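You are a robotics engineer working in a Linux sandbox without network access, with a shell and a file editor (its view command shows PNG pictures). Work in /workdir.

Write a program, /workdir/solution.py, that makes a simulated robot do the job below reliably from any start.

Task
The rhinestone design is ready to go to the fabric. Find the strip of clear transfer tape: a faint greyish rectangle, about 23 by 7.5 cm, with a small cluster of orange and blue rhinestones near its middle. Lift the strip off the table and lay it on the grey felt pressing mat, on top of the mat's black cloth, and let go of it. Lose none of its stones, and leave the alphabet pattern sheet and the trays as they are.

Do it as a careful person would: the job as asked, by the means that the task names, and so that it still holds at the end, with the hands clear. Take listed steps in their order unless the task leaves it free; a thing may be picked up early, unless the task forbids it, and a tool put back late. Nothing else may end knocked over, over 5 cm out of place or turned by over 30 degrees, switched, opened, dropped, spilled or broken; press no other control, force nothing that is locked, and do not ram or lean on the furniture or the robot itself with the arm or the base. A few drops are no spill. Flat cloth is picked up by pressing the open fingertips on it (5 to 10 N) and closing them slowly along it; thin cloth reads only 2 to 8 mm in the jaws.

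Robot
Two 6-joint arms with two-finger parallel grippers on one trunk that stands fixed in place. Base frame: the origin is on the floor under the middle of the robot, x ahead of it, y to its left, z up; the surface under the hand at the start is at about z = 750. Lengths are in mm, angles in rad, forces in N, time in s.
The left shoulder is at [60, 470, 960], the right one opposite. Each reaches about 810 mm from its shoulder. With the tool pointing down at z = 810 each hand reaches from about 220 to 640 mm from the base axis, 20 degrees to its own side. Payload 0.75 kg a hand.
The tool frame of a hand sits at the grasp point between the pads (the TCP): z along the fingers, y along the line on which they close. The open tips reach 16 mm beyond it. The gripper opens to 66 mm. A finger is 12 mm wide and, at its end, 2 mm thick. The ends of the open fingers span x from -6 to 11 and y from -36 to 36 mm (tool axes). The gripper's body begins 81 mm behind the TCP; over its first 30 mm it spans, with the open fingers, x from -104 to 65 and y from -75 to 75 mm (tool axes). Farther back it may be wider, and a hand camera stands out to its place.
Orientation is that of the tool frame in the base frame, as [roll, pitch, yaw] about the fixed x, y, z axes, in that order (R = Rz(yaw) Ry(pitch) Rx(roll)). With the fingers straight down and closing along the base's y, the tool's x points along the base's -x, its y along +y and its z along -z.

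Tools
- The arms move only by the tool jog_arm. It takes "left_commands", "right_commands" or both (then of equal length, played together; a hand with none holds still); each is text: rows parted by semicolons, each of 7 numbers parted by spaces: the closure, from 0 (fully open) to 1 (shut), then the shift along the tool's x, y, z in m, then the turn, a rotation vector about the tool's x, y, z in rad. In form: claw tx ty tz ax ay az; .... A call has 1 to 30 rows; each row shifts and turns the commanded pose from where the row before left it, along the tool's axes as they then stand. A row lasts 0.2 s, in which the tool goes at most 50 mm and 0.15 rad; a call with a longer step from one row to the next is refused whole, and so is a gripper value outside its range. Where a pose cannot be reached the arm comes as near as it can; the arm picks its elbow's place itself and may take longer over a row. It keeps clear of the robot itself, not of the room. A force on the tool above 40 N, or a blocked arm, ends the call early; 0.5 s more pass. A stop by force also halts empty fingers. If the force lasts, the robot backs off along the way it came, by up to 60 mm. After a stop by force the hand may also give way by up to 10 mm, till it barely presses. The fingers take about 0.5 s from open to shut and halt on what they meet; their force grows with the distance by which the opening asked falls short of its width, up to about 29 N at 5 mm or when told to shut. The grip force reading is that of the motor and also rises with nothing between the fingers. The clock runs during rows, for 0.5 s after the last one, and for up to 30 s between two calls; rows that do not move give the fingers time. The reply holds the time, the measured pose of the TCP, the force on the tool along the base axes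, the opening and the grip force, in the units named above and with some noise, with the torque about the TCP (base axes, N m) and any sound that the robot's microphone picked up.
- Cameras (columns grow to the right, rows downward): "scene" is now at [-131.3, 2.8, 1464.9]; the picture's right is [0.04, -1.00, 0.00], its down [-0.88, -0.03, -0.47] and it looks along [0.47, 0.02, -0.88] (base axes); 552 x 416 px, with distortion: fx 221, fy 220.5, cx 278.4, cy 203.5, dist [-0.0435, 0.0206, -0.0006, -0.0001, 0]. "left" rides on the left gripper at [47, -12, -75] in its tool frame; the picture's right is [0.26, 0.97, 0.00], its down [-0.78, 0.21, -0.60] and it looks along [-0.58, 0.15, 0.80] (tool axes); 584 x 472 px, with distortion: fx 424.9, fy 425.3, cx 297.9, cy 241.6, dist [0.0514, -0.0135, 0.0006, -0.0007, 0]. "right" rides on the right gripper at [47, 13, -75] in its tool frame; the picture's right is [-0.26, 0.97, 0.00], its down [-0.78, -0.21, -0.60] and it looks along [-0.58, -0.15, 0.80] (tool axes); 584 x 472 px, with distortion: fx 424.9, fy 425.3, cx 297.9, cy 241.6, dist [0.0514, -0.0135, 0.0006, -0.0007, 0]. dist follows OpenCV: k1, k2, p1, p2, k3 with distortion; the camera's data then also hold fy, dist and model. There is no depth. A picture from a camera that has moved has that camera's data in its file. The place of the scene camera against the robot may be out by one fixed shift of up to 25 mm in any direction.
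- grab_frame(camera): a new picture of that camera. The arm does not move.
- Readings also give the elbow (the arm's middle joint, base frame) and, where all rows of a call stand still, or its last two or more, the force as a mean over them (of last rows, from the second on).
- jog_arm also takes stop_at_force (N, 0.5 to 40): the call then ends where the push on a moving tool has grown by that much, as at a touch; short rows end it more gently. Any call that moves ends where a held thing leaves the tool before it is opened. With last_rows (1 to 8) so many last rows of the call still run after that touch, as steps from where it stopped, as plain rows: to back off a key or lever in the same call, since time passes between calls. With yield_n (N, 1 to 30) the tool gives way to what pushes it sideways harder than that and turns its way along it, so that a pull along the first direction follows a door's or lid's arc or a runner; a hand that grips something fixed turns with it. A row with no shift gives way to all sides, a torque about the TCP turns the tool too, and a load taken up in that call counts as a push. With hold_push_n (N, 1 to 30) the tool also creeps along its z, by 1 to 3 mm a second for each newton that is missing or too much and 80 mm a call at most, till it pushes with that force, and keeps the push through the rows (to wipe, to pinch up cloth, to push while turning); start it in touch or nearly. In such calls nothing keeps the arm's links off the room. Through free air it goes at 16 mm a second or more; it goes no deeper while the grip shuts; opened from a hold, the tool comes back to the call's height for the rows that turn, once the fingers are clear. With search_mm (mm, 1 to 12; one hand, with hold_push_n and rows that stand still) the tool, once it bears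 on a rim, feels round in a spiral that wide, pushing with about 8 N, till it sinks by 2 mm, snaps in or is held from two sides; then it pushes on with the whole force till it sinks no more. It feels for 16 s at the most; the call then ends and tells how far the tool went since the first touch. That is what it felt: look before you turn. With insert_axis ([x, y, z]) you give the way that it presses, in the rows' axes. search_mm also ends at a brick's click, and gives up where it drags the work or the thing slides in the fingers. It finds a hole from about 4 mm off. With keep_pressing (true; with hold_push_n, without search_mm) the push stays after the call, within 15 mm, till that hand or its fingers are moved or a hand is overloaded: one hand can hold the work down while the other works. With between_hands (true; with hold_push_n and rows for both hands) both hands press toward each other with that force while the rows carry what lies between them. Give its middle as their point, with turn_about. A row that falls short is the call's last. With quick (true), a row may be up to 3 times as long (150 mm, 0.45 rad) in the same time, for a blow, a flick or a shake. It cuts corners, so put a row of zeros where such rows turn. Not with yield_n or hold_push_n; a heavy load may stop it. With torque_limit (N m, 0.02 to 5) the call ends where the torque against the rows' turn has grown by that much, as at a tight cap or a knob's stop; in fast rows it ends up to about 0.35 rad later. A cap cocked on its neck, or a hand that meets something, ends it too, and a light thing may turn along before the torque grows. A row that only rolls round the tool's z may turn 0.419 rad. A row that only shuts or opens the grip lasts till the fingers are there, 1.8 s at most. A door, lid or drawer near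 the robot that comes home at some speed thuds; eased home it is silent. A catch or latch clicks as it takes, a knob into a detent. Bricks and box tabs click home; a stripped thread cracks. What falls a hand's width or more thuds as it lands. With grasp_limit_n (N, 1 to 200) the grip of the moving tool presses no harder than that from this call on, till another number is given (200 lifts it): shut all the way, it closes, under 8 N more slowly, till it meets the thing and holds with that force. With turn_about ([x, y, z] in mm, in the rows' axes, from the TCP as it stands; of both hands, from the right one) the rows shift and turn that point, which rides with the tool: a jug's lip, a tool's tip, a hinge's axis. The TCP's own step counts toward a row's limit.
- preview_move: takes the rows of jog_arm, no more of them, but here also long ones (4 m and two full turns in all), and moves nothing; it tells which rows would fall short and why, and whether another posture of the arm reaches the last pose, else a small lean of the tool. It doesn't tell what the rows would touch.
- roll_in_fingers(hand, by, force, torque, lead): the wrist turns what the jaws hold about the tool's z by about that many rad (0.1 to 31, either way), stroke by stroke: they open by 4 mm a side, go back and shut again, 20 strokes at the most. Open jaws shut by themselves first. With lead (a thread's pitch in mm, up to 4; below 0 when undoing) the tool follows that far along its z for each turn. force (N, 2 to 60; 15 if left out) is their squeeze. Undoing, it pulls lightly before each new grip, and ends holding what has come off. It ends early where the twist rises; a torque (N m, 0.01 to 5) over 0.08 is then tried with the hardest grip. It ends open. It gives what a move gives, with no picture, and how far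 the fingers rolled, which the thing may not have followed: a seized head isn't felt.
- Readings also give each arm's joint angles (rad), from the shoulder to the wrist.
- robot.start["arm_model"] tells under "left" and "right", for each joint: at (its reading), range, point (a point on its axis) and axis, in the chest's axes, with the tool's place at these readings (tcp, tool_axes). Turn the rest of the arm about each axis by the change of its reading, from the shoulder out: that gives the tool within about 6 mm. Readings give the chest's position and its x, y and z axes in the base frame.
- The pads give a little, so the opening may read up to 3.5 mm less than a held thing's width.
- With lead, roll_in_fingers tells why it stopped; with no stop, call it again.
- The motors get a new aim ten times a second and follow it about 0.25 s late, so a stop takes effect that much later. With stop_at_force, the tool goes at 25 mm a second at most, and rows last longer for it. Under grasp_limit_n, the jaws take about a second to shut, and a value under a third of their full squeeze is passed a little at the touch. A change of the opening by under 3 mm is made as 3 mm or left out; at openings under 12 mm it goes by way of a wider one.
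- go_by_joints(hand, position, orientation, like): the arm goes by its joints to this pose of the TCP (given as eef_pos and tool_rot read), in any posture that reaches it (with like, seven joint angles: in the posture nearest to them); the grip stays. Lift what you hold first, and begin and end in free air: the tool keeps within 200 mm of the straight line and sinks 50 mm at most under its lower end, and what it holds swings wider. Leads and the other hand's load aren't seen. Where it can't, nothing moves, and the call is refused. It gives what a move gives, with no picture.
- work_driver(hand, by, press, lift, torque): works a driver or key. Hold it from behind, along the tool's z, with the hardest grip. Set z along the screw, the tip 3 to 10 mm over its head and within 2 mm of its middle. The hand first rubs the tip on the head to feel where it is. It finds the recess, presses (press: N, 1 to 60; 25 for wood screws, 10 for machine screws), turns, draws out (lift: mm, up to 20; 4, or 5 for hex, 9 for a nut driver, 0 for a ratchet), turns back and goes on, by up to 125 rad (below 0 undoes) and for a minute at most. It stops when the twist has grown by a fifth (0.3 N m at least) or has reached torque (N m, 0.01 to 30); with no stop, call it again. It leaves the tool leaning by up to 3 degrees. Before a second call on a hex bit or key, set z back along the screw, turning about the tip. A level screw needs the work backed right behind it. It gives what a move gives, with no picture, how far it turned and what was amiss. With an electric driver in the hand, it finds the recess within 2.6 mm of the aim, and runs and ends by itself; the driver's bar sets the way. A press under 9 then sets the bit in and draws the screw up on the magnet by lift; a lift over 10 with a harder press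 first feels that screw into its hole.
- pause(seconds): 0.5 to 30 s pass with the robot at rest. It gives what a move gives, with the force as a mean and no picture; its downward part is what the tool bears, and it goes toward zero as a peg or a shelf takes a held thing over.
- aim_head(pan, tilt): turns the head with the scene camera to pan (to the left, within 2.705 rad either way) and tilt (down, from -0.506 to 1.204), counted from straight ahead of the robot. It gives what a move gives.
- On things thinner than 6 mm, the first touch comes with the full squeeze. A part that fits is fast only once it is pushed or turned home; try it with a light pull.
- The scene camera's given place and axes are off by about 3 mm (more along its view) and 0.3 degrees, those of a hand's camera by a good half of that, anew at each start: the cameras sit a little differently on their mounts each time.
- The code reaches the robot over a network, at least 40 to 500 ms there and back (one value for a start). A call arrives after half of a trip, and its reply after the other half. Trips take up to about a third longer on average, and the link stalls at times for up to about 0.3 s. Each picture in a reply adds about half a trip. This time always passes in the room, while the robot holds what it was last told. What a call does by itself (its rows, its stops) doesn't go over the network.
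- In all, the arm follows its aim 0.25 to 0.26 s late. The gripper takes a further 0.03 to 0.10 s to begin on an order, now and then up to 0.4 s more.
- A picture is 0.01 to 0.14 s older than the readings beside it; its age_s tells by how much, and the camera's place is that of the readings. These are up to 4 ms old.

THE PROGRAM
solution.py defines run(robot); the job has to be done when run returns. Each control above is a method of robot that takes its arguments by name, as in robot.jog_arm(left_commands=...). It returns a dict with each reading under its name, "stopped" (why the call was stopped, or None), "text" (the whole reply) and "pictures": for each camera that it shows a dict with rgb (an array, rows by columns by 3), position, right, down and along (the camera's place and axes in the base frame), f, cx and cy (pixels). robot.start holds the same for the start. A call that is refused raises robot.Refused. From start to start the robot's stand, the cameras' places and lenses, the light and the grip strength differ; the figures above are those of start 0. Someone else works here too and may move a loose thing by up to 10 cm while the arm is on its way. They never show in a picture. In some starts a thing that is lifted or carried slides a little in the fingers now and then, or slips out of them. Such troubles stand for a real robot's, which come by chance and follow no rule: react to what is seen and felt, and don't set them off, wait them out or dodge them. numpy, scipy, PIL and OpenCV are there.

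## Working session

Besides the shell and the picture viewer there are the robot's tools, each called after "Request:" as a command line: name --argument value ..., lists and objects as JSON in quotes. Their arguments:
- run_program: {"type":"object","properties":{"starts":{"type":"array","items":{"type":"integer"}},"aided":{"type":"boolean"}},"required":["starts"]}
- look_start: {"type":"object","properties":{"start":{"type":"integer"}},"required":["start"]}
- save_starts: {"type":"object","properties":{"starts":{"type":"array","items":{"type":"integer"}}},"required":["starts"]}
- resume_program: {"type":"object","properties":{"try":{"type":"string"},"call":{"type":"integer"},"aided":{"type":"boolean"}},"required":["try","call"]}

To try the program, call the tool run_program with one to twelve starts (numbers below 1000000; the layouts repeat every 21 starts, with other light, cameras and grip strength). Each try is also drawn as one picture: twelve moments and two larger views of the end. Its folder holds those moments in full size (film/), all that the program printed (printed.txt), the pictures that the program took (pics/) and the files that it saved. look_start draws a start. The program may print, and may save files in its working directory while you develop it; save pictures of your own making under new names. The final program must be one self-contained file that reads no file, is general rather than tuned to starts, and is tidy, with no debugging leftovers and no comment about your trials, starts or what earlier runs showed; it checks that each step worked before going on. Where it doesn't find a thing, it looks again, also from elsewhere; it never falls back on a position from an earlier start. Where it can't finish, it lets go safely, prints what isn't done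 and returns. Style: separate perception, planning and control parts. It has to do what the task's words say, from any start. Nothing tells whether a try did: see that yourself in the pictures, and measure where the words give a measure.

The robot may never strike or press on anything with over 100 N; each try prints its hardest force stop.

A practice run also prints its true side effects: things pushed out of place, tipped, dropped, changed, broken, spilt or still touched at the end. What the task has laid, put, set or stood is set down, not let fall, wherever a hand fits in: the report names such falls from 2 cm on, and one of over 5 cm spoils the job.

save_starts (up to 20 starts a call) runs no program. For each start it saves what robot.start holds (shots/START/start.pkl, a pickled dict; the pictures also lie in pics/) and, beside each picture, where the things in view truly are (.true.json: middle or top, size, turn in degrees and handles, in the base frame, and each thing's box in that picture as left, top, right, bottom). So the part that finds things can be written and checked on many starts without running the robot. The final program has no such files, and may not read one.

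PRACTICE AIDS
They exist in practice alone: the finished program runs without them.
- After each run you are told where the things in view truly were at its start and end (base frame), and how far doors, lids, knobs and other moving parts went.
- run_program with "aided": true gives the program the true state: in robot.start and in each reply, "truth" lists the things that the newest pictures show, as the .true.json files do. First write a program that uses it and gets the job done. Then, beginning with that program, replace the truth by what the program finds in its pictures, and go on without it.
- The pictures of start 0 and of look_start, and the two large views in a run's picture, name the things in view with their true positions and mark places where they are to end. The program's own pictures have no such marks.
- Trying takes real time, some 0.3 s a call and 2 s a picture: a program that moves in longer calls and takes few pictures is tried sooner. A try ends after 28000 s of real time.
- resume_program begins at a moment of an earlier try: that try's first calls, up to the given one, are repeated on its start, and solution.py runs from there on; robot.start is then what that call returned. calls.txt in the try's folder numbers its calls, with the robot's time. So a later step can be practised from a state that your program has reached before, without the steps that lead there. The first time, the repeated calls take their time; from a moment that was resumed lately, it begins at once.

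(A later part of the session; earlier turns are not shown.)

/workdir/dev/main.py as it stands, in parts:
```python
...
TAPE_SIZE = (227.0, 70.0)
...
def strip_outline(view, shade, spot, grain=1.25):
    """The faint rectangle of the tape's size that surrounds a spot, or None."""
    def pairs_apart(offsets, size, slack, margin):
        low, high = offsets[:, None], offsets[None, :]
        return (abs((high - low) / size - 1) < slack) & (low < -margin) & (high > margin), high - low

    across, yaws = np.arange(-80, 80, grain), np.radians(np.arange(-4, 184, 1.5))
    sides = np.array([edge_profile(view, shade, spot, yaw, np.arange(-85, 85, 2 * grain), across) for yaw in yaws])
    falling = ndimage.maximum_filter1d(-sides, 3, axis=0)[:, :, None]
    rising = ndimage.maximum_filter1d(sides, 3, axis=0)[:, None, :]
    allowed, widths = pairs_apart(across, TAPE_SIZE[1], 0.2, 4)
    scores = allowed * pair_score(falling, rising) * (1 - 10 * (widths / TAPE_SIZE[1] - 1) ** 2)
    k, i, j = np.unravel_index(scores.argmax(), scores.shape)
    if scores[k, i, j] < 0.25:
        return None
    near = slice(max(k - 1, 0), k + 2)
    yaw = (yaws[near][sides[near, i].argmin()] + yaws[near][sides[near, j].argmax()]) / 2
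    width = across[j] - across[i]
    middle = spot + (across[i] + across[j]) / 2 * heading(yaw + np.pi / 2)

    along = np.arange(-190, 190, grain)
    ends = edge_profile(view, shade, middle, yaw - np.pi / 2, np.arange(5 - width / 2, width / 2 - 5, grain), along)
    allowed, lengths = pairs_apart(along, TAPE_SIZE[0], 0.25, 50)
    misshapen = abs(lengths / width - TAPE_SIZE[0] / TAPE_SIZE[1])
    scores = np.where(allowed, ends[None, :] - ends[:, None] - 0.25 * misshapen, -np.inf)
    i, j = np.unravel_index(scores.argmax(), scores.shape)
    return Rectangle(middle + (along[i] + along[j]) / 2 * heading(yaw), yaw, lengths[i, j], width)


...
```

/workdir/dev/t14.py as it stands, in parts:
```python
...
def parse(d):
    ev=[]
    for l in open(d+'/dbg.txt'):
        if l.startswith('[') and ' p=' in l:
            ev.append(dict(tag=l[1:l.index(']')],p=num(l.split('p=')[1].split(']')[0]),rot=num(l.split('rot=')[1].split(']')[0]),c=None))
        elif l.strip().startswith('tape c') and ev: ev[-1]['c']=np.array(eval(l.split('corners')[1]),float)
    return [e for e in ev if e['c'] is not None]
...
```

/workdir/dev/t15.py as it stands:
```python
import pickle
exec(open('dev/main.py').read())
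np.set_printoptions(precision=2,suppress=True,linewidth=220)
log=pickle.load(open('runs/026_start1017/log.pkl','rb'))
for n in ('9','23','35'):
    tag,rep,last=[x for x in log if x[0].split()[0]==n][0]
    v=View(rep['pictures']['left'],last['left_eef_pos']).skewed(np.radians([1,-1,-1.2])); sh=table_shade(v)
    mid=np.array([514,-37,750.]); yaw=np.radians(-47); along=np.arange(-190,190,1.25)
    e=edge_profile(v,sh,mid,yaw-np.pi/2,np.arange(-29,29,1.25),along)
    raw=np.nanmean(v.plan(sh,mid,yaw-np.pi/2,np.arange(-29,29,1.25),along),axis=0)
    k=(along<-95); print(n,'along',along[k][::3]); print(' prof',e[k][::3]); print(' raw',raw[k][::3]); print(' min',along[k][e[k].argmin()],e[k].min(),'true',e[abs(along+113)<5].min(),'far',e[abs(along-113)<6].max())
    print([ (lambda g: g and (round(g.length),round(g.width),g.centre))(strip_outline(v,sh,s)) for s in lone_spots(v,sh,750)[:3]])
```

```bash
cd /workdir && sed -n 640,940p dev/main.py
```

```text
            if views[-1].washed_out < 0.04:
                break
        return min(views, key=lambda view: view.washed_out).skewed(self.skew_at(self.position))

    def rows_to(self, goal, step):
        """Rows along a straight line, turning the way round that keeps the wrist clear of its stops."""
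        def wound(pose):
            outward = radial(self.side, pose.position)
            return outward + wrap(pose.yaw - outward)

        start, end = self.read_axes, turn(-self.skew_at(goal.position)) @ goal.axes
        shift, spin = goal.position - self.position, wound(goal) - wound(self.pose)
        lean = turn_vector((turn(spin * UP) @ start).T @ end)
        count = int(np.ceil(max(np.linalg.norm(shift) / step, (abs(spin) + np.linalg.norm(lean)) / 0.12, 1)))
        path = [turn(share * spin * UP) @ start @ turn(share * lean) for share in np.linspace(0, 1, count + 1)]
        return [[self.closure, *(a.T @ shift / count / 1000), *turn_vector(a.T @ b)] for a, b in zip(path, path[1:])]

    def commands(self, rows):
        return {f"{self.side}_commands": "; ".join(" ".join(f"{value:.5f}" for value in row) for row in rows)}

    def jog(self, rows, **options):
        for first in range(0, len(rows), 30):
            self.reading.update(self.robot.jog_arm(**self.commands(rows[first:first + 30]), **options))
            if self.laden and self.gap < FOLD_GAPS[0]:
                self.laden = False
                raise Slipped
            if self.reading["stopped"]:
                return

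    def move(self, goal, step=35.0):
        self.jog(self.rows_to(goal, step))

    def settle(self, goal, step=35.0, within=25.0):
        """Move, and make up for what the arm falls short; tells whether it got there."""
        for _ in range(3):
            self.move(goal, step)
            if np.linalg.norm(goal.position - self.position) < within:
                return True
            step = min(step, 20.0)
        return False

    def go_aside(self):
        if np.linalg.norm(ASIDE[self.side].position - self.position) > 50:
            self.settle(ASIDE[self.side], within=50)

    def rise(self, z):
        """Go straight up till the hand is at least this high."""
        start = self.pose
        for _ in range(3):
            if self.position[2] < z:
                self.move(start.shifted((z + 20 - start.position[2]) * UP), 22.0)

    def can_reach(self, goal):
        rows = self.rows_to(goal, 49.0)[:30]
        return f"{self.side} hand would fall short" not in self.robot.preview_move(**self.commands(rows))

    def press(self, push, roll):
        """Press the fingertips straight down, and trim the hand's roll so that both bear alike."""
        still = [self.closure, 0, 0, 0, 0, 0, 0]
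        options = {"hold_push_n": push, "insert_axis": [float(value) for value in self.axes.T @ -UP]}
        self.jog([still] * 10, **options)
        for _ in range(3):
            error = roll - self.pose.roll
            if abs(error) > 0.004:
                self.jog([[*still[:4], *(self.axes.T @ heading(self.pose.yaw) * error)], still], **options)

    def set_fingers(self, openings, squeeze=NO_GRIP_LIMIT):
        """Go through the openings, one a row, where the hand stands."""
        self.closure = closure_for(openings[-1])
        self.jog([[closure_for(opening), 0, 0, 0, 0, 0, 0] for opening in openings], grasp_limit_n=squeeze)


def closure_for(opening):
    return 1 - opening / FULL_OPENING


# --------------------------------------------------------------------------------------------
# The job
# --------------------------------------------------------------------------------------------

class Job:
    def __init__(self, robot):
        self.robot = robot
        reading = dict(robot.start)
        self.hand, self.helper = Hand(robot, "left", reading), Hand(robot, "right", reading)
        self.head_offset = np.zeros(3)      # from what the head sees to what the hand sees
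        self.roll = 0.0
        self.cloth = None
        self.strip = None                   # as last seen, or as it ought to lie
        self.hold = None

    def run(self):
        places = self.glance()
        self.helper.go_aside()
        self.locate_cloth()
        self.locate_strip(places)
        for _ in range(ATTEMPTS):
            before = self.strip.shape
            touched = self.set_fingers_on_strip()
            taken = touched and self.pinch()
            if taken:
                self.transfer()
            self.let_go()
            if self.hold and self.inspect_cloth():
                if self.cloth.beyond(self.strip.shape.corners()).max() < OVERHANG_LIMIT:
                    return
            else:
                self.locate_strip([self.strip.shape, before])
            if touched and not taken:
                self.roll += roll_correction(before, self.strip.shape)
        raise Unfinished("it could not be taken up and laid within the cloth")

    # Looking

    def glance(self):
        """Where the hands' first pictures show the strip."""
        places = []
        for hand in (self.hand, self.helper):
            strip, fit = find_strip(View(self.robot.start["pictures"][hand.side], hand.position), WIDE_DOUBT)
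            if strip:
                places.insert(0, strip.shape)
                if fit.clear:
                    hand.learn_skew(fit.skew)
                    self.strip = strip
        return places

    def cloth_from_head(self):
        """The cloth, pointing toward the robot, or None."""
        fit = find_cloth(View(self.robot.grab_frame(camera="scene")["pictures"]["scene"]), NARROW_DOUBT)
        return fit and replace(fit.shape.facing(bearing(-fit.shape.centre)), centre=fit.shape.centre + self.head_offset)

    def spot_cloth(self):
        """Where the head does not see the cloth at once, the hand goes aside and the head looks round."""
        cloth = self.cloth_from_head()
        if cloth is None:
            self.hand.go_aside()
        for pan in (0.3, 0.8, -0.3):
            if cloth is None:
                self.robot.aim_head(pan=pan, tilt=1.0)
                cloth = self.cloth_from_head()
        if cloth is None:
            raise Unfinished("the black cloth was not found")
        return cloth

    def locate_cloth(self):
        """Measure the cloth with the hand's camera, and that camera's skew by it; gives the view."""
        self.hand.closure = 0.0
        for distance in (400, 450, 360):
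            rough = self.spot_cloth()
            self.hand.settle(viewing_pose("left", rough.centre, rough.yaw, distance))
            rough = self.cloth_from_head() or rough
            view = self.hand.look()
            fit = find_cloth(view, WIDE_DOUBT, rough.yaw)
            if fit:
                self.hand.learn_skew(fit.skew)
                self.head_offset += fit.shape.centre - rough.centre
                self.cloth = fit.shape
                return view.skewed(fit.skew)
        raise Unfinished("the black cloth could not be seen from the hand")

    def recognise(self, hand):
        """The strip as the hand now sees it on the table, or None, and whether it is beyond doubt."""
        view = hand.look(tries=10)
        strip, fit = None, None
        if self.hold is None:
            strip, fit = find_strip(view, NARROW_DOUBT if hand is self.hand else WIDE_DOUBT)
        if strip and fit.clear:
            hand.learn_skew(fit.skew)
            return strip, True
        followed = self.strip and strip_on_table(view, self.strip, self.cloth)
        return followed or strip, bool(followed)

    def look_for_strip(self, hand, pose):
        """Look from the pose, and aim anew at what shows; tells whether the strip was then seen well."""
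        hand.closure = 0.0
        for _ in range(3):
            hand.settle(pose)
            strip, sure = self.recognise(hand)
            if strip is None:
                break
            better = strip_viewing_pose(hand.side, strip.shape)
            if sure:
                self.strip = strip
                if span(better.position - pose.position) < 45:
                    return True
            pose = better
        return False

    def locate_strip(self, places):
        """Look at the likely places, then all over the table; where one hand's camera fails, the other's may not."""
        hands = (self.hand, self.helper)
        views = [(hand, strip_viewing_pose(hand.side, shape)) for hand in hands for shape in places]
        views += [(hand, pose) for hand in hands for pose in search_poses(hand.side)]
        for hand, pose in views:
            (self.helper if hand is self.hand else self.hand).go_aside()
            if self.look_for_strip(hand, pose):
                self.helper.go_aside()
                return
        raise Unfinished("it was not found on the table")

    def inspect_cloth(self):
        """Tells whether the strip's stones are seen on the cloth, and notes how it lies."""
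        view = self.locate_cloth()
        strip = strip_on_cloth(view, self.strip, self.cloth)
        self.strip = strip or self.strip
        return strip is not None

    # Handling

    def plan_pinch(self):
        """The most upright pinch that the arm reaches with room to press."""
        for tilt in np.arange(0.2, 0.75, 0.1):
            pose = pinch_pose(self.strip.shape, self.cloth, tilt, self.roll)
            if self.hand.can_reach(pose.shifted(-30 * UP)):
                return pose
        raise Unfinished("it lies out of reach")

    def set_fingers_on_strip(self):
        """Press the open fingertips on the strip's end; tells whether the strip was still there."""
        hand, pose = self.hand, self.plan_pinch()
        hand.move(hover_pose(pose).shifted(40 * UP), 25)
        if not hand.settle(hover_pose(pose), 15):
            return False
        if surface_z(self.strip.stones, self.cloth) == TABLE_Z:
            flat = self.hold is None and self.roll == 0
            strip, skew = strip_from_close(hand.look(tries=6), self.strip, self.cloth, 0.01 if flat else 0.001)
            if strip is None:
                return False
            hand.learn_skew(skew)
            self.strip, pose = strip, pinch_pose(strip.shape, self.cloth, pose.tilt, self.roll)
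        hand.closure = closure_for(PINCH_OPENING)
        hand.move(pose.shifted(25 * UP), 8)
        hand.move(pose.shifted(12 * UP), 5)
        hand.press(PINCH_FORCE, self.roll)
        return True

    def pinch(self):
        """Close the pressing fingers slowly; tells whether they hold a fold of the tape and nothing else."""
        hand = self.hand
        hand.set_fingers(np.linspace(PINCH_OPENING, 0, 7)[1:])
        if hand.squeeze < GRIP_FORCE:
            hand.set_fingers([0], GRIP_FORCE)
        hand.laden = FOLD_GAPS[0] < hand.gap < FOLD_GAPS[1]
        if hand.laden:
            self.hold = Hold(self.strip, hand.pose, hand.position[2] - surface_z(hand.position, self.cloth))
        return hand.laden

    def transfer(self):
        """Lift the strip till it hangs free and drape it on the cloth; notes where it ought to lie then."""
        hand, hold = self.hand, self.hold
        try:
            for height in (30, hold.free_length):
                hand.rise(hold.pose.position[2] + height)
            self.carry_to_cloth()
            self.drape(self.cloth)
            self.strip = hold.laid(self.cloth.centre, self.cloth.yaw)
        except Slipped:
            if hand.position[2] > hold.pose.position[2] + hold.free_length / 2:
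                self.strip = hold.laid(np.array([*hand.position[:2], TABLE_Z]), hand.pose.yaw)

    def carry_to_cloth(self):
        """Bring the hanging strip over the cloth, and follow the cloth if it has been moved."""
        for _ in range(3):
            self.hand.settle(self.hold.drape(self.cloth)[0], 25)
            seen = self.cloth_from_head()
            if seen is None or np.abs(seen.facing(self.cloth.yaw).corners() - self.cloth.corners()).max() < 6:
                return
            self.cloth = seen

    def drape(self, goal):
        for pose in self.hold.drape(goal)[1:]:
            self.hand.move(pose, 12)

    def let_go(self):
        """Open the fingers if anything is between them, and lift them clear."""
        self.hand.laden = False
        if FOLD_GAPS[0] < self.hand.gap < PINCH_OPENING / 2:
            self.hand.set_fingers([10, 20, 30, 30])
        self.hand.rise(CLOTH_Z + 100)

    def give_up(self):
        """Lay the strip back where it lay if it is still held, and clear the hand."""
        with suppress(Slipped, self.robot.Refused):
            if self.hand.laden:
                self.hand.settle(self.hold.drape(self.hold.strip.shape)[0], 25)
                self.drape(self.hold.strip.shape)
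        with suppress(self.robot.Refused):
            self.let_go()


def run(robot):
    job = Job(robot)
    try:
        job.run()
        print("The strip lies on the black cloth.")
    except (Unfinished, robot.Refused) as reason:
        job.give_up()
        print(f"Not done: laying the strip of tape on the black cloth ({reason}).")
```

```bash
cd /workdir && cat dev/t6.py; echo ------; cat dev/t11.py; echo -----; timeout 500 python dev/t15.py 2>&1 | cut -c1-260
```

```text
exec(open('dev/main.py').read())
import pickle,json
from multiprocessing import Pool
np.set_printoptions(precision=1,suppress=True,linewidth=200)
def one(s):
    st=pickle.load(open(f'shots/{s}/start.pkl','rb'))
    c=np.array([x for x in json.load(open(f'shots/{s}/pics/000_scene.true.json'))['things'] if x['name']=='transfer tape'][0]['centre'])
    out=[]
    for side in ('right','left'):
        strip,fit=find_strip(View(st['pictures'][side],st[side+'_eef_pos']),0.05)
        if strip: out.append((span(strip.shape.centre-c)<30,s,side,fit.support,fit.shape.length,fit.shape.width))
    return out
res=sum(Pool(4).map(one,range(40)),[])
for ok in (True,False):
    r=sorted([x for x in res if x[0]==ok],key=lambda x:x[3].sum()*(1 if ok else -1))
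    print(ok,len(r))
    for x in r[:10]: print('  ',x[1],x[2],x[3],'%.1f %.0f %.0f'%(x[3].sum(),x[4],x[5]))
------
import pickle,glob,sys,numpy as np,cv2
from multiprocessing import Pool
exec(open('dev/main.py').read())
cv2.setNumThreads(1)
TAPE={0:(515,-38),1:(480,-73),2:(445,-38)}; CL={0:(405,228),1:(370,193),2:(334,228)}
def one(n):
    s=pickle.load(open(f'shots/{n}/start.pkl','rb')); r=[str(n)]; bad=False
    for c in ('scene','left','right'):
        v=View(s['pictures'][c], s.get(c+'_eef_pos')); r.append('%s %3.0f/%3.0f/%3.0f wo %.2f'%(c[0],*np.percentile(v.grey,[5,50,95]),v.washed_out))
        bad|= v.washed_out>0.15 or np.percentile(v.grey,95)<125
        if c=='scene':
            f=find_cloth(v,0.004); e=f and span(f.shape.centre[:2]-CL[n%21%3]); r.append('cloth %s'%(f and '%.0f'%e)); bad|= f is None or e>30
        else:
            st,f=find_strip(v,0.05); e=st and span(st.shape.centre[:2]-TAPE[n%21%3]); r.append('strip %s'%(st and '%.0f sup %.1f'%(e,f.support.sum())))
            bad|= (c=='right' and (st is None or not f.clear)) or (st is not None and e>45)
    return bad,' | '.join(r)
if __name__=='__main__':
    with Pool(4) as p: R=p.map(one,range(int(sys.argv[1]),int(sys.argv[2])))
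    for b,l in R:
        if b: print(l)
    print(sum(b for b,_ in R),len(R))
-----
/workdir/dev/t15.py:10: RuntimeWarning: Mean of empty slice
  raw=np.nanmean(v.plan(sh,mid,yaw-np.pi/2,np.arange(-29,29,1.25),along),axis=0)
9 along [-190.   -186.25 -182.5  -178.75 -175.   -171.25 -167.5  -163.75 -160.   -156.25 -152.5  -148.75 -145.   -141.25 -137.5  -133.75 -130.   -126.25 -122.5  -118.75 -115.   -111.25 -107.5  -103.75 -100.    -96.25]
 prof [ 0.    0.03  0.03 -0.11  0.03  0.17  0.18 -0.17 -0.5  -1.   -0.8   1.    1.    1.    0.75  0.01 -0.15 -0.06 -0.08 -0.09 -0.43 -0.49 -0.04  0.15  0.14  0.02]
 raw [4.62 4.69 4.75 4.7  4.72 4.7  4.8  4.76 4.75 4.65 4.28 4.51 4.68 4.83 4.93 4.99 5.03 5.06 5.08 5.09 5.09 5.07 5.06 5.07 5.07 5.07]
 min -157.5 -0.9999996 true -0.609955 far 0.4846545
[(239, 72, array([821.38,  74.72, 750.  ])), (228, 70, array([ 756.03, -202.36,  750.  ])), (266, 69, array([499.88, -22.86, 750.  ]))]
23 along [-190.   -186.25 -182.5  -178.75 -175.   -171.25 -167.5  -163.75 -160.   -156.25 -152.5  -148.75 -145.   -141.25 -137.5  -133.75 -130.   -126.25 -122.5  -118.75 -115.   -111.25 -107.5  -103.75 -100.    -96.25]
 prof [ 0.    0.    0.   -0.08  0.05  0.14  0.23 -0.21 -0.14 -1.   -1.    1.    1.    1.    0.98  0.2  -0.12  0.01 -0.15 -0.05 -0.27 -0.74 -0.05  0.13  0.    0.12]
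 raw [ nan  nan 4.63 4.68 4.68 4.67 4.77 4.73 4.71 4.68 4.28 4.42 4.61 4.76 4.89 4.96 5.01 5.04 5.06 5.07 5.08 5.05 5.04 5.04 5.04 5.04]
 min -156.25 -0.9999996 true -0.742003 far 0.47540832
[(268, 69, array([500.3 , -23.32, 750.  ])), (266, 80, array([ 767.49, -106.74,  750.  ])), None]
35 along [-190.   -186.25 -182.5  -178.75 -175.   -171.25 -167.5  -163.75 -160.   -156.25 -152.5  -148.75 -145.   -141.25 -137.5  -133.75 -130.   -126.25 -122.5  -118.75 -115.   -111.25 -107.5  -103.75 -100.    -96.25]
 prof [ 0.    0.    0.    0.    0.    0.13  0.   -0.13 -0.55 -0.53  0.47  0.51  0.51  0.91  0.72  0.03  0.02 -0.01 -0.12 -0.08 -0.57 -0.48  0.06  0.14  0.12  0.06]
 raw [ nan  nan  nan  nan 4.55 4.63 4.69 4.67 4.67 4.47 4.26 4.5  4.62 4.78 4.88 4.94 4.97 5.01 5.03 5.04 5.04 5.01 5.01 5.01 5.01 5.01]
 min -113.75 -0.70639217 true -0.70639217 far 0.49457824
[(235, 72, array([ 773.35, -217.27,  750.  ])), (225, 69, array([513.82, -36.56, 750.  ])), (239, 74, array([445.7 ,  35.03, 750.  ]))]
```

```bash
cd /workdir && python - <<'E'
s=open('dev/main.py').read()
old="""    misshapen = abs(lengths / width - TAPE_SIZE[0] / TAPE_SIZE[1])
    scores = np.where(allowed, ends[None, :] - ends[:, None] - 0.25 * misshapen, -np.inf)
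"""
new="""    misshapen = (lengths / width - TAPE_SIZE[0] / TAPE_SIZE[1]) ** 2
    scores = np.where(allowed, ends[None, :] - ends[:, None] - 1.5 * misshapen, -np.inf)
"""
assert old in s
open('dev/main.py','w').write(s.replace(old,new))
E
timeout 200 python dev/t15.py 2>&1 | grep '^\[' | cut -c1-260; timeout 300 python dev/t6.py
```

```text
[(239, 72, array([821.38,  74.72, 750.  ])), (226, 70, array([ 755.53, -201.98,  750.  ])), (226, 69, array([513.39, -37.6 , 750.  ]))]
[(226, 69, array([514.24, -38.52, 750.  ])), (266, 80, array([ 767.49, -106.74,  750.  ])), None]
[(235, 72, array([ 773.35, -217.27,  750.  ])), (225, 69, array([513.82, -36.56, 750.  ])), (239, 74, array([445.7 ,  35.03, 750.  ]))]
True 40
   24 right [0.5 0.  0.8 1. ] 2.2 227 69
   37 right [0.4 0.  0.8 1. ] 2.2 227 69
   0 right [0.5 0.  0.8 1. ] 2.3 226 68
   9 right [0.5 0.  0.8 1. ] 2.3 227 68
   35 right [0.4 0.  0.9 1. ] 2.3 227 69
   7 right [0.6 0.  0.8 1. ] 2.4 227 68
   22 right [0.6 0.  0.8 1. ] 2.4 227 69
   1 right [0.6 0.  0.8 1. ] 2.4 227 69
   11 right [0.6 0.  0.8 1. ] 2.4 227 69
   32 right [0.6 0.  0.8 1. ] 2.4 227 68
False 0
```

```bash
cd /workdir && timeout 550 python dev/t11.py 1000 1060
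```

```text
1003 | s   9/ 56/233 wo 0.01 | cloth 21 | l  22/124/194 wo 0.00 | strip None | r  36/218/254 wo 0.22 | strip 25 sup 2.6
1005 | s  10/ 64/229 wo 0.00 | cloth 48 | l  31/133/220 wo 0.00 | strip None | r  37/205/254 wo 0.09 | strip 46 sup 2.5
1006 | s  21/ 67/179 wo 0.00 | cloth 55 | l  27/163/218 wo 0.00 | strip None | r  21/198/229 wo 0.00 | strip 49 sup 2.6
1008 | s  10/ 53/238 wo 0.04 | cloth 12 | l  31/186/255 wo 0.28 | strip None | r  21/204/244 wo 0.01 | strip 7 sup 2.7
1011 | s  19/ 70/182 wo 0.00 | cloth 16 | l  24/102/188 wo 0.00 | strip None | r  29/155/173 wo 0.00 | strip 6 sup 2.1
1023 | s  22/ 59/193 wo 0.00 | cloth 18 | l  34/ 95/255 wo 0.23 | strip None | r  19/134/156 wo 0.00 | strip 11 sup 2.1
1026 | s  35/ 81/254 wo 0.07 | cloth 42 | l  36/161/232 wo 0.00 | strip None | r  24/188/221 wo 0.00 | strip 38 sup 2.8
1027 | s  17/ 66/214 wo 0.00 | cloth 53 | l  31/155/200 wo 0.00 | strip None | r  29/153/191 wo 0.00 | strip 55 sup 2.6
1035 | s  20/ 67/230 wo 0.02 | cloth 10 | l  29/166/255 wo 0.18 | strip None | r  27/192/246 wo 0.00 | strip 8 sup 3.4
1037 | s  28/ 79/245 wo 0.04 | cloth 16 | l  34/147/220 wo 0.00 | strip None | r  31/157/174 wo 0.00 | strip None
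1047 | s  27/ 82/248 wo 0.04 | cloth 36 | l  32/145/222 wo 0.00 | strip None | r  14/151/182 wo 0.00 | strip 44 sup 2.4
1048 | s  21/ 49/181 wo 0.00 | cloth 59 | l  28/166/191 wo 0.00 | strip None | r  32/155/175 wo 0.00 | strip 50 sup 2.6
1055 | s  22/ 64/246 wo 0.05 | cloth 5 | l  27/137/238 wo 0.00 | strip None | r  33/188/222 wo 0.00 | strip 4 sup 1.9
13 60
```

```bash
cd /workdir && cp dev/main.py dev/main_v7.py && cp dev/main.py solution.py && python -c "import ast;ast.parse(open('solution.py').read())" && awk 'length>120' solution.py | wc -l && grep -n "open(\|truth\|pickle\|print(" solution.py; python -m pyflakes solution.py 2>&1 | head; cat dev/ends.py
```

```text
0
934:        print("The strip lies on the black cloth.")
937:        print(f"Not done: laying the strip of tape on the black cloth ({reason}).")
python3.13: No module named pyflakes
import sys,glob,json,os
exec(open('dev/main.py').read())
ims=[]
for d in sys.argv[1:]:
    f=sorted(glob.glob(d+'/pics/*_left.png'))[-1]; j=json.load(open(f[:-4]+'.json')); j['rgb']=cv2.imread(f)[...,::-1]
    v=View(j); fit=find_cloth(v,0.05); v=v.skewed(fit.skew); c=fit.shape.facing(bearing(-fit.shape.centre))
    a,b=np.arange(-145,145,0.8),np.arange(-100,100,0.8)
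    p=np.dstack([v.plan(np.ascontiguousarray(v.rgb[...,k].astype(np.float32)),c.centre,c.yaw,a,b) for k in (2,1,0)])
    m=np.nanmedian(p[60:-60,40:-40]); im=np.ascontiguousarray(np.clip(np.nan_to_num(cv2.GaussianBlur(p,(0,0),0.8))/m*260-150,0,255).astype(np.uint8))
    cv2.putText(im,d.split('start')[-1],(5,16),0,0.55,(0,0,255),2); ims.append(im)
cols=6
while len(ims)%cols: ims.append(np.zeros_like(ims[0]))
cv2.imwrite('v.png',np.vstack([np.hstack(ims[i:i+cols]) for i in range(0,len(ims),cols)]))
```

Request:
run_program --starts '[500,501,502,503,504,505,506,507,508,509,510,511]'

```text
start 500: the program ran to its end; ended at 59 s after 34 calls; force stops 0; side effects: none; picture: runs/027_start500/film.png
truly, at the start (base frame, mm): transfer tape middle [445.0, -38.0, 750.0], its own corners [[547.0, -96.0, 750.0], [392.0, 68.0, 750.0], [342.0, 21.0, 750.0], [497.0, -143.0, 750.0]], 100% lying open; pressing mat top [336.0, 230.0, 762.0], turned -135.0 degrees; black patch middle [334.0, 228.0, 762.0], its own corners [[350.0, 379.0, 762.0], [189.0, 187.0, 762.0], [319.0, 78.0, 762.0], [480.0, 270.0, 762.0]], 100% lying open; pressing mat middle [336.0, 230.0, 756.0], turned -135.0 degrees; tray of orange stones middle [537.0, 481.0, 755.0], turned 135.0 degrees; tray of green stones middle [643.0, 375.0, 755.0], turned 135.0 degrees; pattern sheet middle [601.0, 64.0, 750.0], its own corners [[779.0, 25.0, 750.0], [578.0, 244.0, 750.0], [423.0, 102.0, 750.0], [624.0, -117.0, 750.0]], 100% lying open; tray of purple stones middle [749.0, 269.0, 755.0], turned 135.0 degrees; tray of blue stones middle [749.0, 156.0, 755.0], turned 135.0 degrees
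truly, at the end (base frame, mm): transfer tape middle [335.0, 229.0, 766.0], its own corners [[288.0, 122.0, 763.0], [426.0, 299.0, 764.0], [383.0, 329.0, 766.0], [236.0, 167.0, 763.0]], 97% lying open; pressing mat top [336.0, 230.0, 762.0], turned -135.0 degrees; tray of orange stones middle [537.0, 481.0, 755.0], turned 135.0 degrees; black patch middle [334.0, 228.0, 762.0], its own corners [[350.0, 379.0, 762.0], [189.0, 187.0, 762.0], [319.0, 78.0, 762.0], [480.0, 270.0, 762.0]], 100% lying open; pressing mat middle [336.0, 230.0, 756.0], turned -135.0 degrees; tray of green stones middle [643.0, 375.0, 755.0], turned 135.0 degrees; roll of transfer tape middle [615.0, -354.0, 784.0], turned 135.0 degrees; pot lid middle [658.0, -420.0, 772.0], turned 135.0 degrees; red stone pot middle [658.0, -420.0, 761.0], turned 135.0 degrees; tray of purple stones middle [749.0, 269.0, 755.0], turned 135.0 degrees
truly, parts that move: tweezer leg turns from 0 (shut) to 4 (open) degrees: -0 at the start, -0 to -0 on the way, -0 at the end
The strip lies on the black cloth.

start 501: the program ran to its end; ended at 52 s after 33 calls; force stops 0; side effects: none; picture: runs/027_start501/film.png
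truly, at the start (base frame, mm): transfer tape middle [480.0, -73.0, 750.0], its own corners [[582.0, -132.0, 750.0], [427.0, 33.0, 750.0], [378.0, -14.0, 750.0], [532.0, -179.0, 750.0]], 100% lying open; pressing mat top [371.0, 194.0, 762.0], turned -135.0 degrees; black patch middle [370.0, 193.0, 762.0], its own corners [[385.0, 343.0, 762.0], [224.0, 152.0, 762.0], [355.0, 43.0, 762.0], [515.0, 234.0, 762.0]], 100% lying open; pressing mat middle [371.0, 194.0, 756.0], turned -135.0 degrees; tray of orange stones middle [572.0, 446.0, 755.0], turned 135.0 degrees
truly, at the end (base frame, mm): transfer tape middle [363.0, 190.0, 766.0], its own corners [[312.0, 84.0, 763.0], [457.0, 256.0, 763.0], [419.0, 287.0, 763.0], [262.0, 131.0, 763.0]], 97% lying open; pressing mat top [371.0, 194.0, 762.0], turned -135.0 degrees; tray of orange stones middle [572.0, 446.0, 755.0], turned 135.0 degrees; black patch middle [370.0, 193.0, 762.0], its own corners [[385.0, 343.0, 762.0], [224.0, 152.0, 762.0], [355.0, 43.0, 762.0], [515.0, 234.0, 762.0]], 100% lying open; pressing mat middle [371.0, 194.0, 756.0], turned -135.0 degrees; tray of green stones middle [678.0, 340.0, 755.0], turned 135.0 degrees; roll of transfer tape middle [651.0, -389.0, 784.0], turned 135.0 degrees
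truly, parts that move: tweezer leg turns from 0 (shut) to 4 (open) degrees: -0 at the start, -0 to -0 on the way, -0 at the end
The strip lies on the black cloth.

start 502: the program ran to its end; ended at 58 s after 35 calls; force stops 0; side effects: none; picture: runs/027_start502/film.png
truly, at the start (base frame, mm): transfer tape middle [445.0, -38.0, 750.0], its own corners [[547.0, -96.0, 750.0], [392.0, 68.0, 750.0], [342.0, 21.0, 750.0], [497.0, -143.0, 750.0]], 100% lying open; pressing mat top [336.0, 230.0, 762.0], turned -135.0 degrees; black patch middle [334.0, 228.0, 762.0], its own corners [[350.0, 379.0, 762.0], [189.0, 187.0, 762.0], [319.0, 78.0, 762.0], [480.0, 270.0, 762.0]], 100% lying open; pressing mat middle [336.0, 230.0, 756.0], turned -135.0 degrees; tray of orange stones middle [537.0, 481.0, 755.0], turned 135.0 degrees; pattern sheet middle [601.0, 64.0, 750.0], its own corners [[779.0, 25.0, 750.0], [578.0, 244.0, 750.0], [423.0, 102.0, 750.0], [624.0, -117.0, 750.0]], 100% lying open; tray of green stones middle [643.0, 375.0, 755.0], turned 135.0 degrees
truly, at the end (base frame, mm): transfer tape middle [334.0, 229.0, 766.0], its own corners [[292.0, 119.0, 763.0], [420.0, 304.0, 766.0], [383.0, 333.0, 766.0], [238.0, 161.0, 763.0]], 97% lying open; pressing mat top [336.0, 230.0, 762.0], turned -135.0 degrees; tray of orange stones middle [537.0, 481.0, 755.0], turned 135.0 degrees; black patch middle [334.0, 228.0, 762.0], its own corners [[350.0, 379.0, 762.0], [189.0, 187.0, 762.0], [319.0, 78.0, 762.0], [480.0, 270.0, 762.0]], 100% lying open; pressing mat middle [336.0, 230.0, 756.0], turned -135.0 degrees; tray of green stones middle [643.0, 375.0, 755.0], turned 135.0 degrees; roll of transfer tape middle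 [615.0, -354.0, 784.0], turned 135.0 degrees; pot lid middle [658.0, -420.0, 772.0], turned 135.0 degrees; red stone pot middle [658.0, -420.0, 761.0], turned 135.0 degrees; tray of purple stones middle [749.0, 269.0, 755.0], turned 135.0 degrees
truly, parts that move: tweezer leg turns from 0 (shut) to 4 (open) degrees: -0 at the start, -0 to -0 on the way, -0 at the end
The strip lies on the black cloth.

start 503: the program ran to its end; ended at 63 s after 36 calls; force stops 0; side effects: none; picture: runs/027_start503/film.png
truly, at the start (base frame, mm): transfer tape middle [445.0, -38.0, 750.0], its own corners [[547.0, -96.0, 750.0], [392.0, 68.0, 750.0], [342.0, 21.0, 750.0], [497.0, -143.0, 750.0]], 100% lying open; pressing mat top [336.0, 230.0, 762.0], turned -135.0 degrees; black patch middle [334.0, 228.0, 762.0], its own corners [[350.0, 379.0, 762.0], [189.0, 187.0, 762.0], [319.0, 78.0, 762.0], [480.0, 270.0, 762.0]], 100% lying open; pressing mat middle [336.0, 230.0, 756.0], turned -135.0 degrees; tray of orange stones middle [537.0, 481.0, 755.0], turned 135.0 degrees; tray of green stones middle [643.0, 375.0, 755.0], turned 135.0 degrees; pattern sheet middle [601.0, 64.0, 750.0], its own corners [[779.0, 25.0, 750.0], [578.0, 244.0, 750.0], [423.0, 102.0, 750.0], [624.0, -117.0, 750.0]], 100% lying open; tray of purple stones middle [749.0, 269.0, 755.0], turned 135.0 degrees; roll of transfer tape middle [615.0, -354.0, 784.0], turned 135.0 degrees; tray of blue stones middle [749.0, 156.0, 755.0], turned 135.0 degrees; pink sorting tray middle [702.0, -282.0, 755.0], turned -130.0 degrees; tweezer leg middle [778.0, -74.0, 754.0], turned to -0.0 degrees (shut 0.0, open 4.0); tweezers middle [786.0, -72.0, 754.0], turned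 135.0 degrees; pot lid middle [706.0, -373.0, 772.0], turned 135.0 degrees; pot lid middle [658.0, -420.0, 772.0], turned 135.0 degrees; stone brush middle [808.0, -140.0, 755.0], turned -133.0 degrees
truly, at the end (base frame, mm): transfer tape middle [335.0, 227.0, 766.0], its own corners [[288.0, 120.0, 763.0], [427.0, 295.0, 763.0], [392.0, 326.0, 767.0], [236.0, 165.0, 763.0]], 96% lying open; pressing mat top [336.0, 230.0, 762.0], turned -135.0 degrees; tray of orange stones middle [537.0, 481.0, 755.0], turned 135.0 degrees; black patch middle [334.0, 228.0, 762.0], its own corners [[350.0, 379.0, 762.0], [189.0, 187.0, 762.0], [319.0, 78.0, 762.0], [480.0, 270.0, 762.0]], 100% lying open; pressing mat middle [336.0, 230.0, 756.0], turned -135.0 degrees; tray of green stones middle [643.0, 375.0, 755.0], turned 135.0 degrees; roll of transfer tape middle [615.0, -354.0, 784.0], turned 135.0 degrees; pot lid middle [658.0, -420.0, 772.0], turned 135.0 degrees; red stone pot middle [658.0, -420.0, 761.0], turned 135.0 degrees; tray of purple stones middle [749.0, 269.0, 755.0], turned 135.0 degrees
truly, parts that move: tweezer leg turns from 0 (shut) to 4 (open) degrees: -0 at the start, -0 to -0 on the way, -0 at the end
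The strip lies on the black cloth.

start 504: the program ran to its end; ended at 56 s after 33 calls; force stops 0; side effects: none; picture: runs/027_start504/film.png
truly, at the start (base frame, mm): transfer tape middle [515.0, -38.0, 750.0], its own corners [[617.0, -96.0, 750.0], [463.0, 68.0, 750.0], [413.0, 21.0, 750.0], [568.0, -143.0, 750.0]], 100% lying open; pressing mat top [407.0, 230.0, 762.0], turned -135.0 degrees; black patch middle [405.0, 228.0, 762.0], its own corners [[420.0, 379.0, 762.0], [260.0, 187.0, 762.0], [390.0, 78.0, 762.0], [551.0, 270.0, 762.0]], 100% lying open; pressing mat middle [407.0, 230.0, 756.0], turned -135.0 degrees; tray of orange stones middle [608.0, 481.0, 755.0], turned 135.0 degrees; tray of green stones middle [714.0, 375.0, 755.0], turned 135.0 degrees; pattern sheet middle [672.0, 64.0, 750.0], its own corners [[849.0, 25.0, 750.0], [649.0, 244.0, 750.0], [494.0, 102.0, 750.0], [694.0, -117.0, 750.0]], 100% lying open
truly, at the end (base frame, mm): transfer tape middle [413.0, 225.0, 767.0], its own corners [[375.0, 114.0, 763.0], [496.0, 303.0, 764.0], [453.0, 329.0, 764.0], [320.0, 154.0, 763.0]], 96% lying open; pressing mat top [407.0, 230.0, 762.0], turned -135.0 degrees; tray of orange stones middle [608.0, 481.0, 755.0], turned 135.0 degrees; black patch middle [405.0, 228.0, 762.0], its own corners [[420.0, 379.0, 762.0], [260.0, 187.0, 762.0], [390.0, 78.0, 762.0], [551.0, 270.0, 762.0]], 100% lying open; pressing mat middle [407.0, 230.0, 756.0], turned -135.0 degrees; tray of green stones middle [714.0, 375.0, 755.0], turned 135.0 degrees; roll of transfer tape middle [686.0, -354.0, 784.0], turned 135.0 degrees; tray of purple stones middle [820.0, 269.0, 755.0], turned 135.0 degrees
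truly, parts that move: tweezer leg turns from 0 (shut) to 4 (open) degrees: -0 at the start, -0 to -0 on the way, -0 at the end
The strip lies on the black cloth.

start 505: the program ran to its end; ended at 55 s after 34 calls; force stops 0; side effects: none; picture: runs/027_start505/film.png
truly, at the start (base frame, mm): transfer tape middle [480.0, -73.0, 750.0], its own corners [[582.0, -132.0, 750.0], [427.0, 33.0, 750.0], [378.0, -14.0, 750.0], [532.0, -179.0, 750.0]], 100% lying open; pressing mat top [371.0, 194.0, 762.0], turned -135.0 degrees; black patch middle [370.0, 193.0, 762.0], its own corners [[385.0, 343.0, 762.0], [224.0, 152.0, 762.0], [355.0, 43.0, 762.0], [515.0, 234.0, 762.0]], 100% lying open; pressing mat middle [371.0, 194.0, 756.0], turned -135.0 degrees; tray of orange stones middle [572.0, 446.0, 755.0], turned 135.0 degrees; tray of green stones middle [678.0, 340.0, 755.0], turned 135.0 degrees; pattern sheet middle [636.0, 28.0, 750.0], its own corners [[814.0, -11.0, 750.0], [614.0, 209.0, 750.0], [459.0, 67.0, 750.0], [659.0, -152.0, 750.0]], 100% lying open; tray of purple stones middle [784.0, 234.0, 755.0], turned 135.0 degrees
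truly, at the end (base frame, mm): transfer tape middle [366.0, 189.0, 766.0], its own corners [[321.0, 80.0, 763.0], [457.0, 260.0, 763.0], [415.0, 293.0, 763.0], [268.0, 123.0, 763.0]], 98% lying open; pressing mat top [371.0, 194.0, 762.0], turned -135.0 degrees; tray of orange stones middle [572.0, 446.0, 755.0], turned 135.0 degrees; black patch middle [370.0, 193.0, 762.0], its own corners [[385.0, 343.0, 762.0], [224.0, 152.0, 762.0], [355.0, 43.0, 762.0], [515.0, 234.0, 762.0]], 100% lying open; pressing mat middle [371.0, 194.0, 756.0], turned -135.0 degrees; tray of green stones middle [678.0, 340.0, 755.0], turned 135.0 degrees; roll of transfer tape middle [651.0, -389.0, 784.0], turned 135.0 degrees; tray of purple stones middle [784.0, 234.0, 755.0], turned 135.0 degrees
truly, parts that move: tweezer leg turns from 0 (shut) to 4 (open) degrees: -0 at the start, -0 to -0 on the way, -0 at the end
The strip lies on the black cloth.

start 506: the program ran to its end; ended at 58 s after 34 calls; force stops 0; side effects: none; picture: runs/027_start506/film.png
truly, at the start (base frame, mm): transfer tape middle [445.0, -38.0, 750.0], its own corners [[547.0, -96.0, 750.0], [392.0, 68.0, 750.0], [342.0, 21.0, 750.0], [497.0, -143.0, 750.0]], 100% lying open; pressing mat top [336.0, 230.0, 762.0], turned -135.0 degrees; black patch middle [334.0, 228.0, 762.0], its own corners [[350.0, 379.0, 762.0], [189.0, 187.0, 762.0], [319.0, 78.0, 762.0], [480.0, 270.0, 762.0]], 100% lying open; pressing mat middle [336.0, 230.0, 756.0], turned -135.0 degrees; pattern sheet middle [601.0, 64.0, 750.0], its own corners [[779.0, 25.0, 750.0], [578.0, 244.0, 750.0], [423.0, 102.0, 750.0], [624.0, -117.0, 750.0]], 100% lying open; tray of orange stones middle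 [537.0, 481.0, 755.0], turned 135.0 degrees; tray of green stones middle [643.0, 375.0, 755.0], turned 135.0 degrees
truly, at the end (base frame, mm): transfer tape middle [328.0, 238.0, 767.0], its own corners [[267.0, 138.0, 763.0], [427.0, 296.0, 763.0], [392.0, 329.0, 763.0], [222.0, 189.0, 763.0]], 96% lying open; pressing mat top [336.0, 230.0, 762.0], turned -135.0 degrees; tray of orange stones middle [537.0, 481.0, 755.0], turned 135.0 degrees; black patch middle [334.0, 228.0, 762.0], its own corners [[350.0, 379.0, 762.0], [189.0, 187.0, 762.0], [319.0, 78.0, 762.0], [480.0, 270.0, 762.0]], 100% lying open; pressing mat middle [336.0, 230.0, 756.0], turned -135.0 degrees; tray of green stones middle [643.0, 375.0, 755.0], turned 135.0 degrees; roll of transfer tape middle [615.0, -354.0, 784.0], turned 135.0 degrees; pot lid middle [658.0, -420.0, 772.0], turned 135.0 degrees; red stone pot middle [658.0, -420.0, 761.0], turned 135.0 degrees; tray of purple stones middle [749.0, 269.0, 755.0], turned 135.0 degrees
truly, parts that move: tweezer leg turns from 0 (shut) to 4 (open) degrees: -0 at the start, -0 to -0 on the way, -0 at the end
The strip lies on the black cloth.

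start 507: the program ran to its end; ended at 55 s after 33 calls; force stops 0; side effects: none; picture: runs/027_start507/film.png
truly, at the start (base frame, mm): transfer tape middle [515.0, -38.0, 750.0], its own corners [[617.0, -96.0, 750.0], [463.0, 68.0, 750.0], [413.0, 21.0, 750.0], [568.0, -143.0, 750.0]], 100% lying open; pressing mat top [407.0, 230.0, 762.0], turned -135.0 degrees; black patch middle [405.0, 228.0, 762.0], its own corners [[420.0, 379.0, 762.0], [260.0, 187.0, 762.0], [390.0, 78.0, 762.0], [551.0, 270.0, 762.0]], 100% lying open; pressing mat middle [407.0, 230.0, 756.0], turned -135.0 degrees; tray of orange stones middle [608.0, 481.0, 755.0], turned 135.0 degrees; tray of green stones middle [714.0, 375.0, 755.0], turned 135.0 degrees; pattern sheet middle [672.0, 64.0, 750.0], its own corners [[849.0, 25.0, 750.0], [649.0, 244.0, 750.0], [494.0, 102.0, 750.0], [694.0, -117.0, 750.0]], 100% lying open
truly, at the end (base frame, mm): transfer tape middle [398.0, 230.0, 766.0], its own corners [[348.0, 124.0, 763.0], [492.0, 297.0, 763.0], [452.0, 328.0, 767.0], [298.0, 169.0, 763.0]], 97% lying open; pressing mat top [407.0, 230.0, 762.0], turned -135.0 degrees; tray of orange stones middle [608.0, 481.0, 755.0], turned 135.0 degrees; black patch middle [405.0, 228.0, 762.0], its own corners [[420.0, 379.0, 762.0], [260.0, 187.0, 762.0], [390.0, 78.0, 762.0], [551.0, 270.0, 762.0]], 100% lying open; pressing mat middle [407.0, 230.0, 756.0], turned -135.0 degrees; tray of green stones middle [714.0, 375.0, 755.0], turned 135.0 degrees; roll of transfer tape middle [686.0, -354.0, 784.0], turned 135.0 degrees; tray of purple stones middle [820.0, 269.0, 755.0], turned 135.0 degrees
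truly, parts that move: tweezer leg turns from 0 (shut) to 4 (open) degrees: -0 at the start, -0 to -0 on the way, -0 at the end
The strip lies on the black cloth.

start 508: the program ran to its end; ended at 49 s after 33 calls; force stops 0; side effects: none; picture: runs/027_start508/film.png
truly, at the start (base frame, mm): transfer tape middle [480.0, -73.0, 750.0], its own corners [[582.0, -132.0, 750.0], [427.0, 33.0, 750.0], [378.0, -14.0, 750.0], [532.0, -179.0, 750.0]], 100% lying open; pressing mat top [371.0, 194.0, 762.0], turned -135.0 degrees; black patch middle [370.0, 193.0, 762.0], its own corners [[385.0, 343.0, 762.0], [224.0, 152.0, 762.0], [355.0, 43.0, 762.0], [515.0, 234.0, 762.0]], 100% lying open; pressing mat middle [371.0, 194.0, 756.0], turned -135.0 degrees; pattern sheet middle [636.0, 28.0, 750.0], its own corners [[814.0, -11.0, 750.0], [614.0, 209.0, 750.0], [459.0, 67.0, 750.0], [659.0, -152.0, 750.0]], 100% lying open; roll of transfer tape middle [651.0, -389.0, 784.0], turned 135.0 degrees; tray of orange stones middle [572.0, 446.0, 755.0], turned 135.0 degrees; tray of green stones middle [678.0, 340.0, 755.0], turned 135.0 degrees; pink sorting tray middle [738.0, -317.0, 755.0], turned -130.0 degrees
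truly, at the end (base frame, mm): transfer tape middle [371.0, 182.0, 766.0], its own corners [[333.0, 71.0, 763.0], [458.0, 258.0, 765.0], [415.0, 289.0, 767.0], [278.0, 111.0, 763.0]], 98% lying open; pressing mat top [371.0, 194.0, 762.0], turned -135.0 degrees; tray of orange stones middle [572.0, 446.0, 755.0], turned 135.0 degrees; black patch middle [370.0, 193.0, 762.0], its own corners [[386.0, 343.0, 762.0], [225.0, 152.0, 762.0], [355.0, 43.0, 762.0], [516.0, 234.0, 762.0]], 100% lying open; pressing mat middle [371.0, 194.0, 756.0], turned -135.0 degrees; tray of green stones middle [678.0, 340.0, 755.0], turned 135.0 degrees; roll of transfer tape middle [651.0, -389.0, 784.0], turned 135.0 degrees; tray of purple stones middle [784.0, 234.0, 755.0], turned 135.0 degrees
truly, parts that move: tweezer leg turns from 0 (shut) to 4 (open) degrees: -0 at the start, -0 to -0 on the way, -0 at the end
The strip lies on the black cloth.

start 509: the program ran to its end; ended at 56 s after 34 calls; force stops 0; side effects: none; picture: runs/027_start509/film.png
truly, at the start (base frame, mm): transfer tape middle [445.0, -38.0, 750.0], its own corners [[547.0, -96.0, 750.0], [392.0, 68.0, 750.0], [342.0, 21.0, 750.0], [497.0, -143.0, 750.0]], 100% lying open; pressing mat top [336.0, 230.0, 762.0], turned -135.0 degrees; black patch middle [334.0, 228.0, 762.0], its own corners [[350.0, 379.0, 762.0], [189.0, 187.0, 762.0], [319.0, 78.0, 762.0], [480.0, 270.0, 762.0]], 100% lying open; pressing mat middle [336.0, 230.0, 756.0], turned -135.0 degrees; tray of orange stones middle [537.0, 481.0, 755.0], turned 135.0 degrees; tray of green stones middle [643.0, 375.0, 755.0], turned 135.0 degrees; pattern sheet middle [601.0, 64.0, 750.0], its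 own corners [[779.0, 25.0, 750.0], [578.0, 244.0, 750.0], [423.0, 102.0, 750.0], [624.0, -117.0, 750.0]], 100% lying open; tray of purple stones middle [749.0, 269.0, 755.0], turned 135.0 degrees; roll of transfer tape middle [615.0, -354.0, 784.0], turned 135.0 degrees; tray of blue stones middle [749.0, 156.0, 755.0], turned 135.0 degrees
truly, at the end (base frame, mm): transfer tape middle [338.0, 232.0, 767.0], its own corners [[294.0, 124.0, 763.0], [423.0, 303.0, 764.0], [391.0, 332.0, 764.0], [241.0, 166.0, 763.0]], 95% lying open; pressing mat top [336.0, 230.0, 762.0], turned -135.0 degrees; tray of orange stones middle [537.0, 481.0, 755.0], turned 135.0 degrees; black patch middle [334.0, 228.0, 762.0], its own corners [[350.0, 379.0, 762.0], [189.0, 187.0, 762.0], [319.0, 78.0, 762.0], [480.0, 270.0, 762.0]], 100% lying open; pressing mat middle [336.0, 230.0, 756.0], turned -135.0 degrees; tray of green stones middle [643.0, 375.0, 755.0], turned 135.0 degrees; roll of transfer tape middle [615.0, -354.0, 784.0], turned 135.0 degrees; pot lid middle [658.0, -420.0, 772.0], turned 135.0 degrees; red stone pot middle [658.0, -420.0, 761.0], turned 135.0 degrees; tray of purple stones middle [749.0, 269.0, 755.0], turned 135.0 degrees
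truly, parts that move: tweezer leg turns from 0 (shut) to 4 (open) degrees: -0 at the start, -0 to -0 on the way, -0 at the end
The strip lies on the black cloth.

start 510: the program ran to its end; ended at 55 s after 33 calls; force stops 0; side effects: none; picture: runs/027_start510/film.png
truly, at the start (base frame, mm): transfer tape middle [515.0, -38.0, 750.0], its own corners [[617.0, -96.0, 750.0], [463.0, 68.0, 750.0], [413.0, 21.0, 750.0], [568.0, -143.0, 750.0]], 100% lying open; pressing mat top [407.0, 230.0, 762.0], turned -135.0 degrees; black patch middle [405.0, 228.0, 762.0], its own corners [[420.0, 379.0, 762.0], [260.0, 187.0, 762.0], [390.0, 78.0, 762.0], [551.0, 270.0, 762.0]], 100% lying open; pressing mat middle [407.0, 230.0, 756.0], turned -135.0 degrees; tray of orange stones middle [608.0, 481.0, 755.0], turned 135.0 degrees; tray of green stones middle [714.0, 375.0, 755.0], turned 135.0 degrees; pattern sheet middle [672.0, 64.0, 750.0], its own corners [[849.0, 25.0, 750.0], [649.0, 244.0, 750.0], [494.0, 102.0, 750.0], [694.0, -117.0, 750.0]], 100% lying open
truly, at the end (base frame, mm): transfer tape middle [392.0, 232.0, 767.0], its own corners [[343.0, 125.0, 763.0], [484.0, 301.0, 763.0], [439.0, 332.0, 771.0], [292.0, 170.0, 763.0]], 97% lying open; pressing mat top [407.0, 230.0, 762.0], turned -135.0 degrees; tray of orange stones middle [608.0, 481.0, 755.0], turned 135.0 degrees; black patch middle [405.0, 228.0, 762.0], its own corners [[420.0, 379.0, 762.0], [260.0, 187.0, 762.0], [390.0, 78.0, 762.0], [551.0, 270.0, 762.0]], 100% lying open; pressing mat middle [407.0, 230.0, 756.0], turned -135.0 degrees; tray of green stones middle [714.0, 375.0, 755.0], turned 135.0 degrees; roll of transfer tape middle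 [686.0, -354.0, 784.0], turned 135.0 degrees; tray of purple stones middle [820.0, 269.0, 755.0], turned 135.0 degrees
truly, parts that move: tweezer leg turns from 0 (shut) to 4 (open) degrees: -0 at the start, -0 to -0 on the way, -0 at the end
The strip lies on the black cloth.

start 511: the program ran to its end; ended at 51 s after 35 calls; force stops 0; side effects: none; picture: runs/027_start511/film.png
truly, at the start (base frame, mm): transfer tape middle [480.0, -73.0, 750.0], its own corners [[582.0, -132.0, 750.0], [427.0, 33.0, 750.0], [378.0, -14.0, 750.0], [532.0, -179.0, 750.0]], 100% lying open; pressing mat top [371.0, 194.0, 762.0], turned -135.0 degrees; black patch middle [370.0, 193.0, 762.0], its own corners [[385.0, 343.0, 762.0], [224.0, 152.0, 762.0], [355.0, 43.0, 762.0], [515.0, 234.0, 762.0]], 100% lying open; pressing mat middle [371.0, 194.0, 756.0], turned -135.0 degrees; tray of orange stones middle [572.0, 446.0, 755.0], turned 135.0 degrees; tray of green stones middle [678.0, 340.0, 755.0], turned 135.0 degrees; pattern sheet middle [636.0, 28.0, 750.0], its own corners [[814.0, -11.0, 750.0], [614.0, 209.0, 750.0], [459.0, 67.0, 750.0], [659.0, -152.0, 750.0]], 100% lying open
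truly, at the end (base frame, mm): transfer tape middle [358.0, 193.0, 766.0], its own corners [[305.0, 89.0, 763.0], [450.0, 258.0, 763.0], [418.0, 288.0, 765.0], [256.0, 136.0, 763.0]], 95% lying open; pressing mat top [371.0, 194.0, 762.0], turned -135.0 degrees; tray of orange stones middle [572.0, 446.0, 755.0], turned 135.0 degrees; black patch middle [370.0, 193.0, 762.0], its own corners [[385.0, 343.0, 762.0], [225.0, 152.0, 762.0], [355.0, 43.0, 762.0], [516.0, 234.0, 762.0]], 100% lying open; pressing mat middle [371.0, 194.0, 756.0], turned -135.0 degrees; tray of green stones middle [678.0, 340.0, 755.0], turned 135.0 degrees; roll of transfer tape middle [651.0, -389.0, 784.0], turned 135.0 degrees
truly, parts that move: tweezer leg turns from 0 (shut) to 4 (open) degrees: -0 at the start, -0 to -0 on the way, -0 at the end
The strip lies on the black cloth.
```

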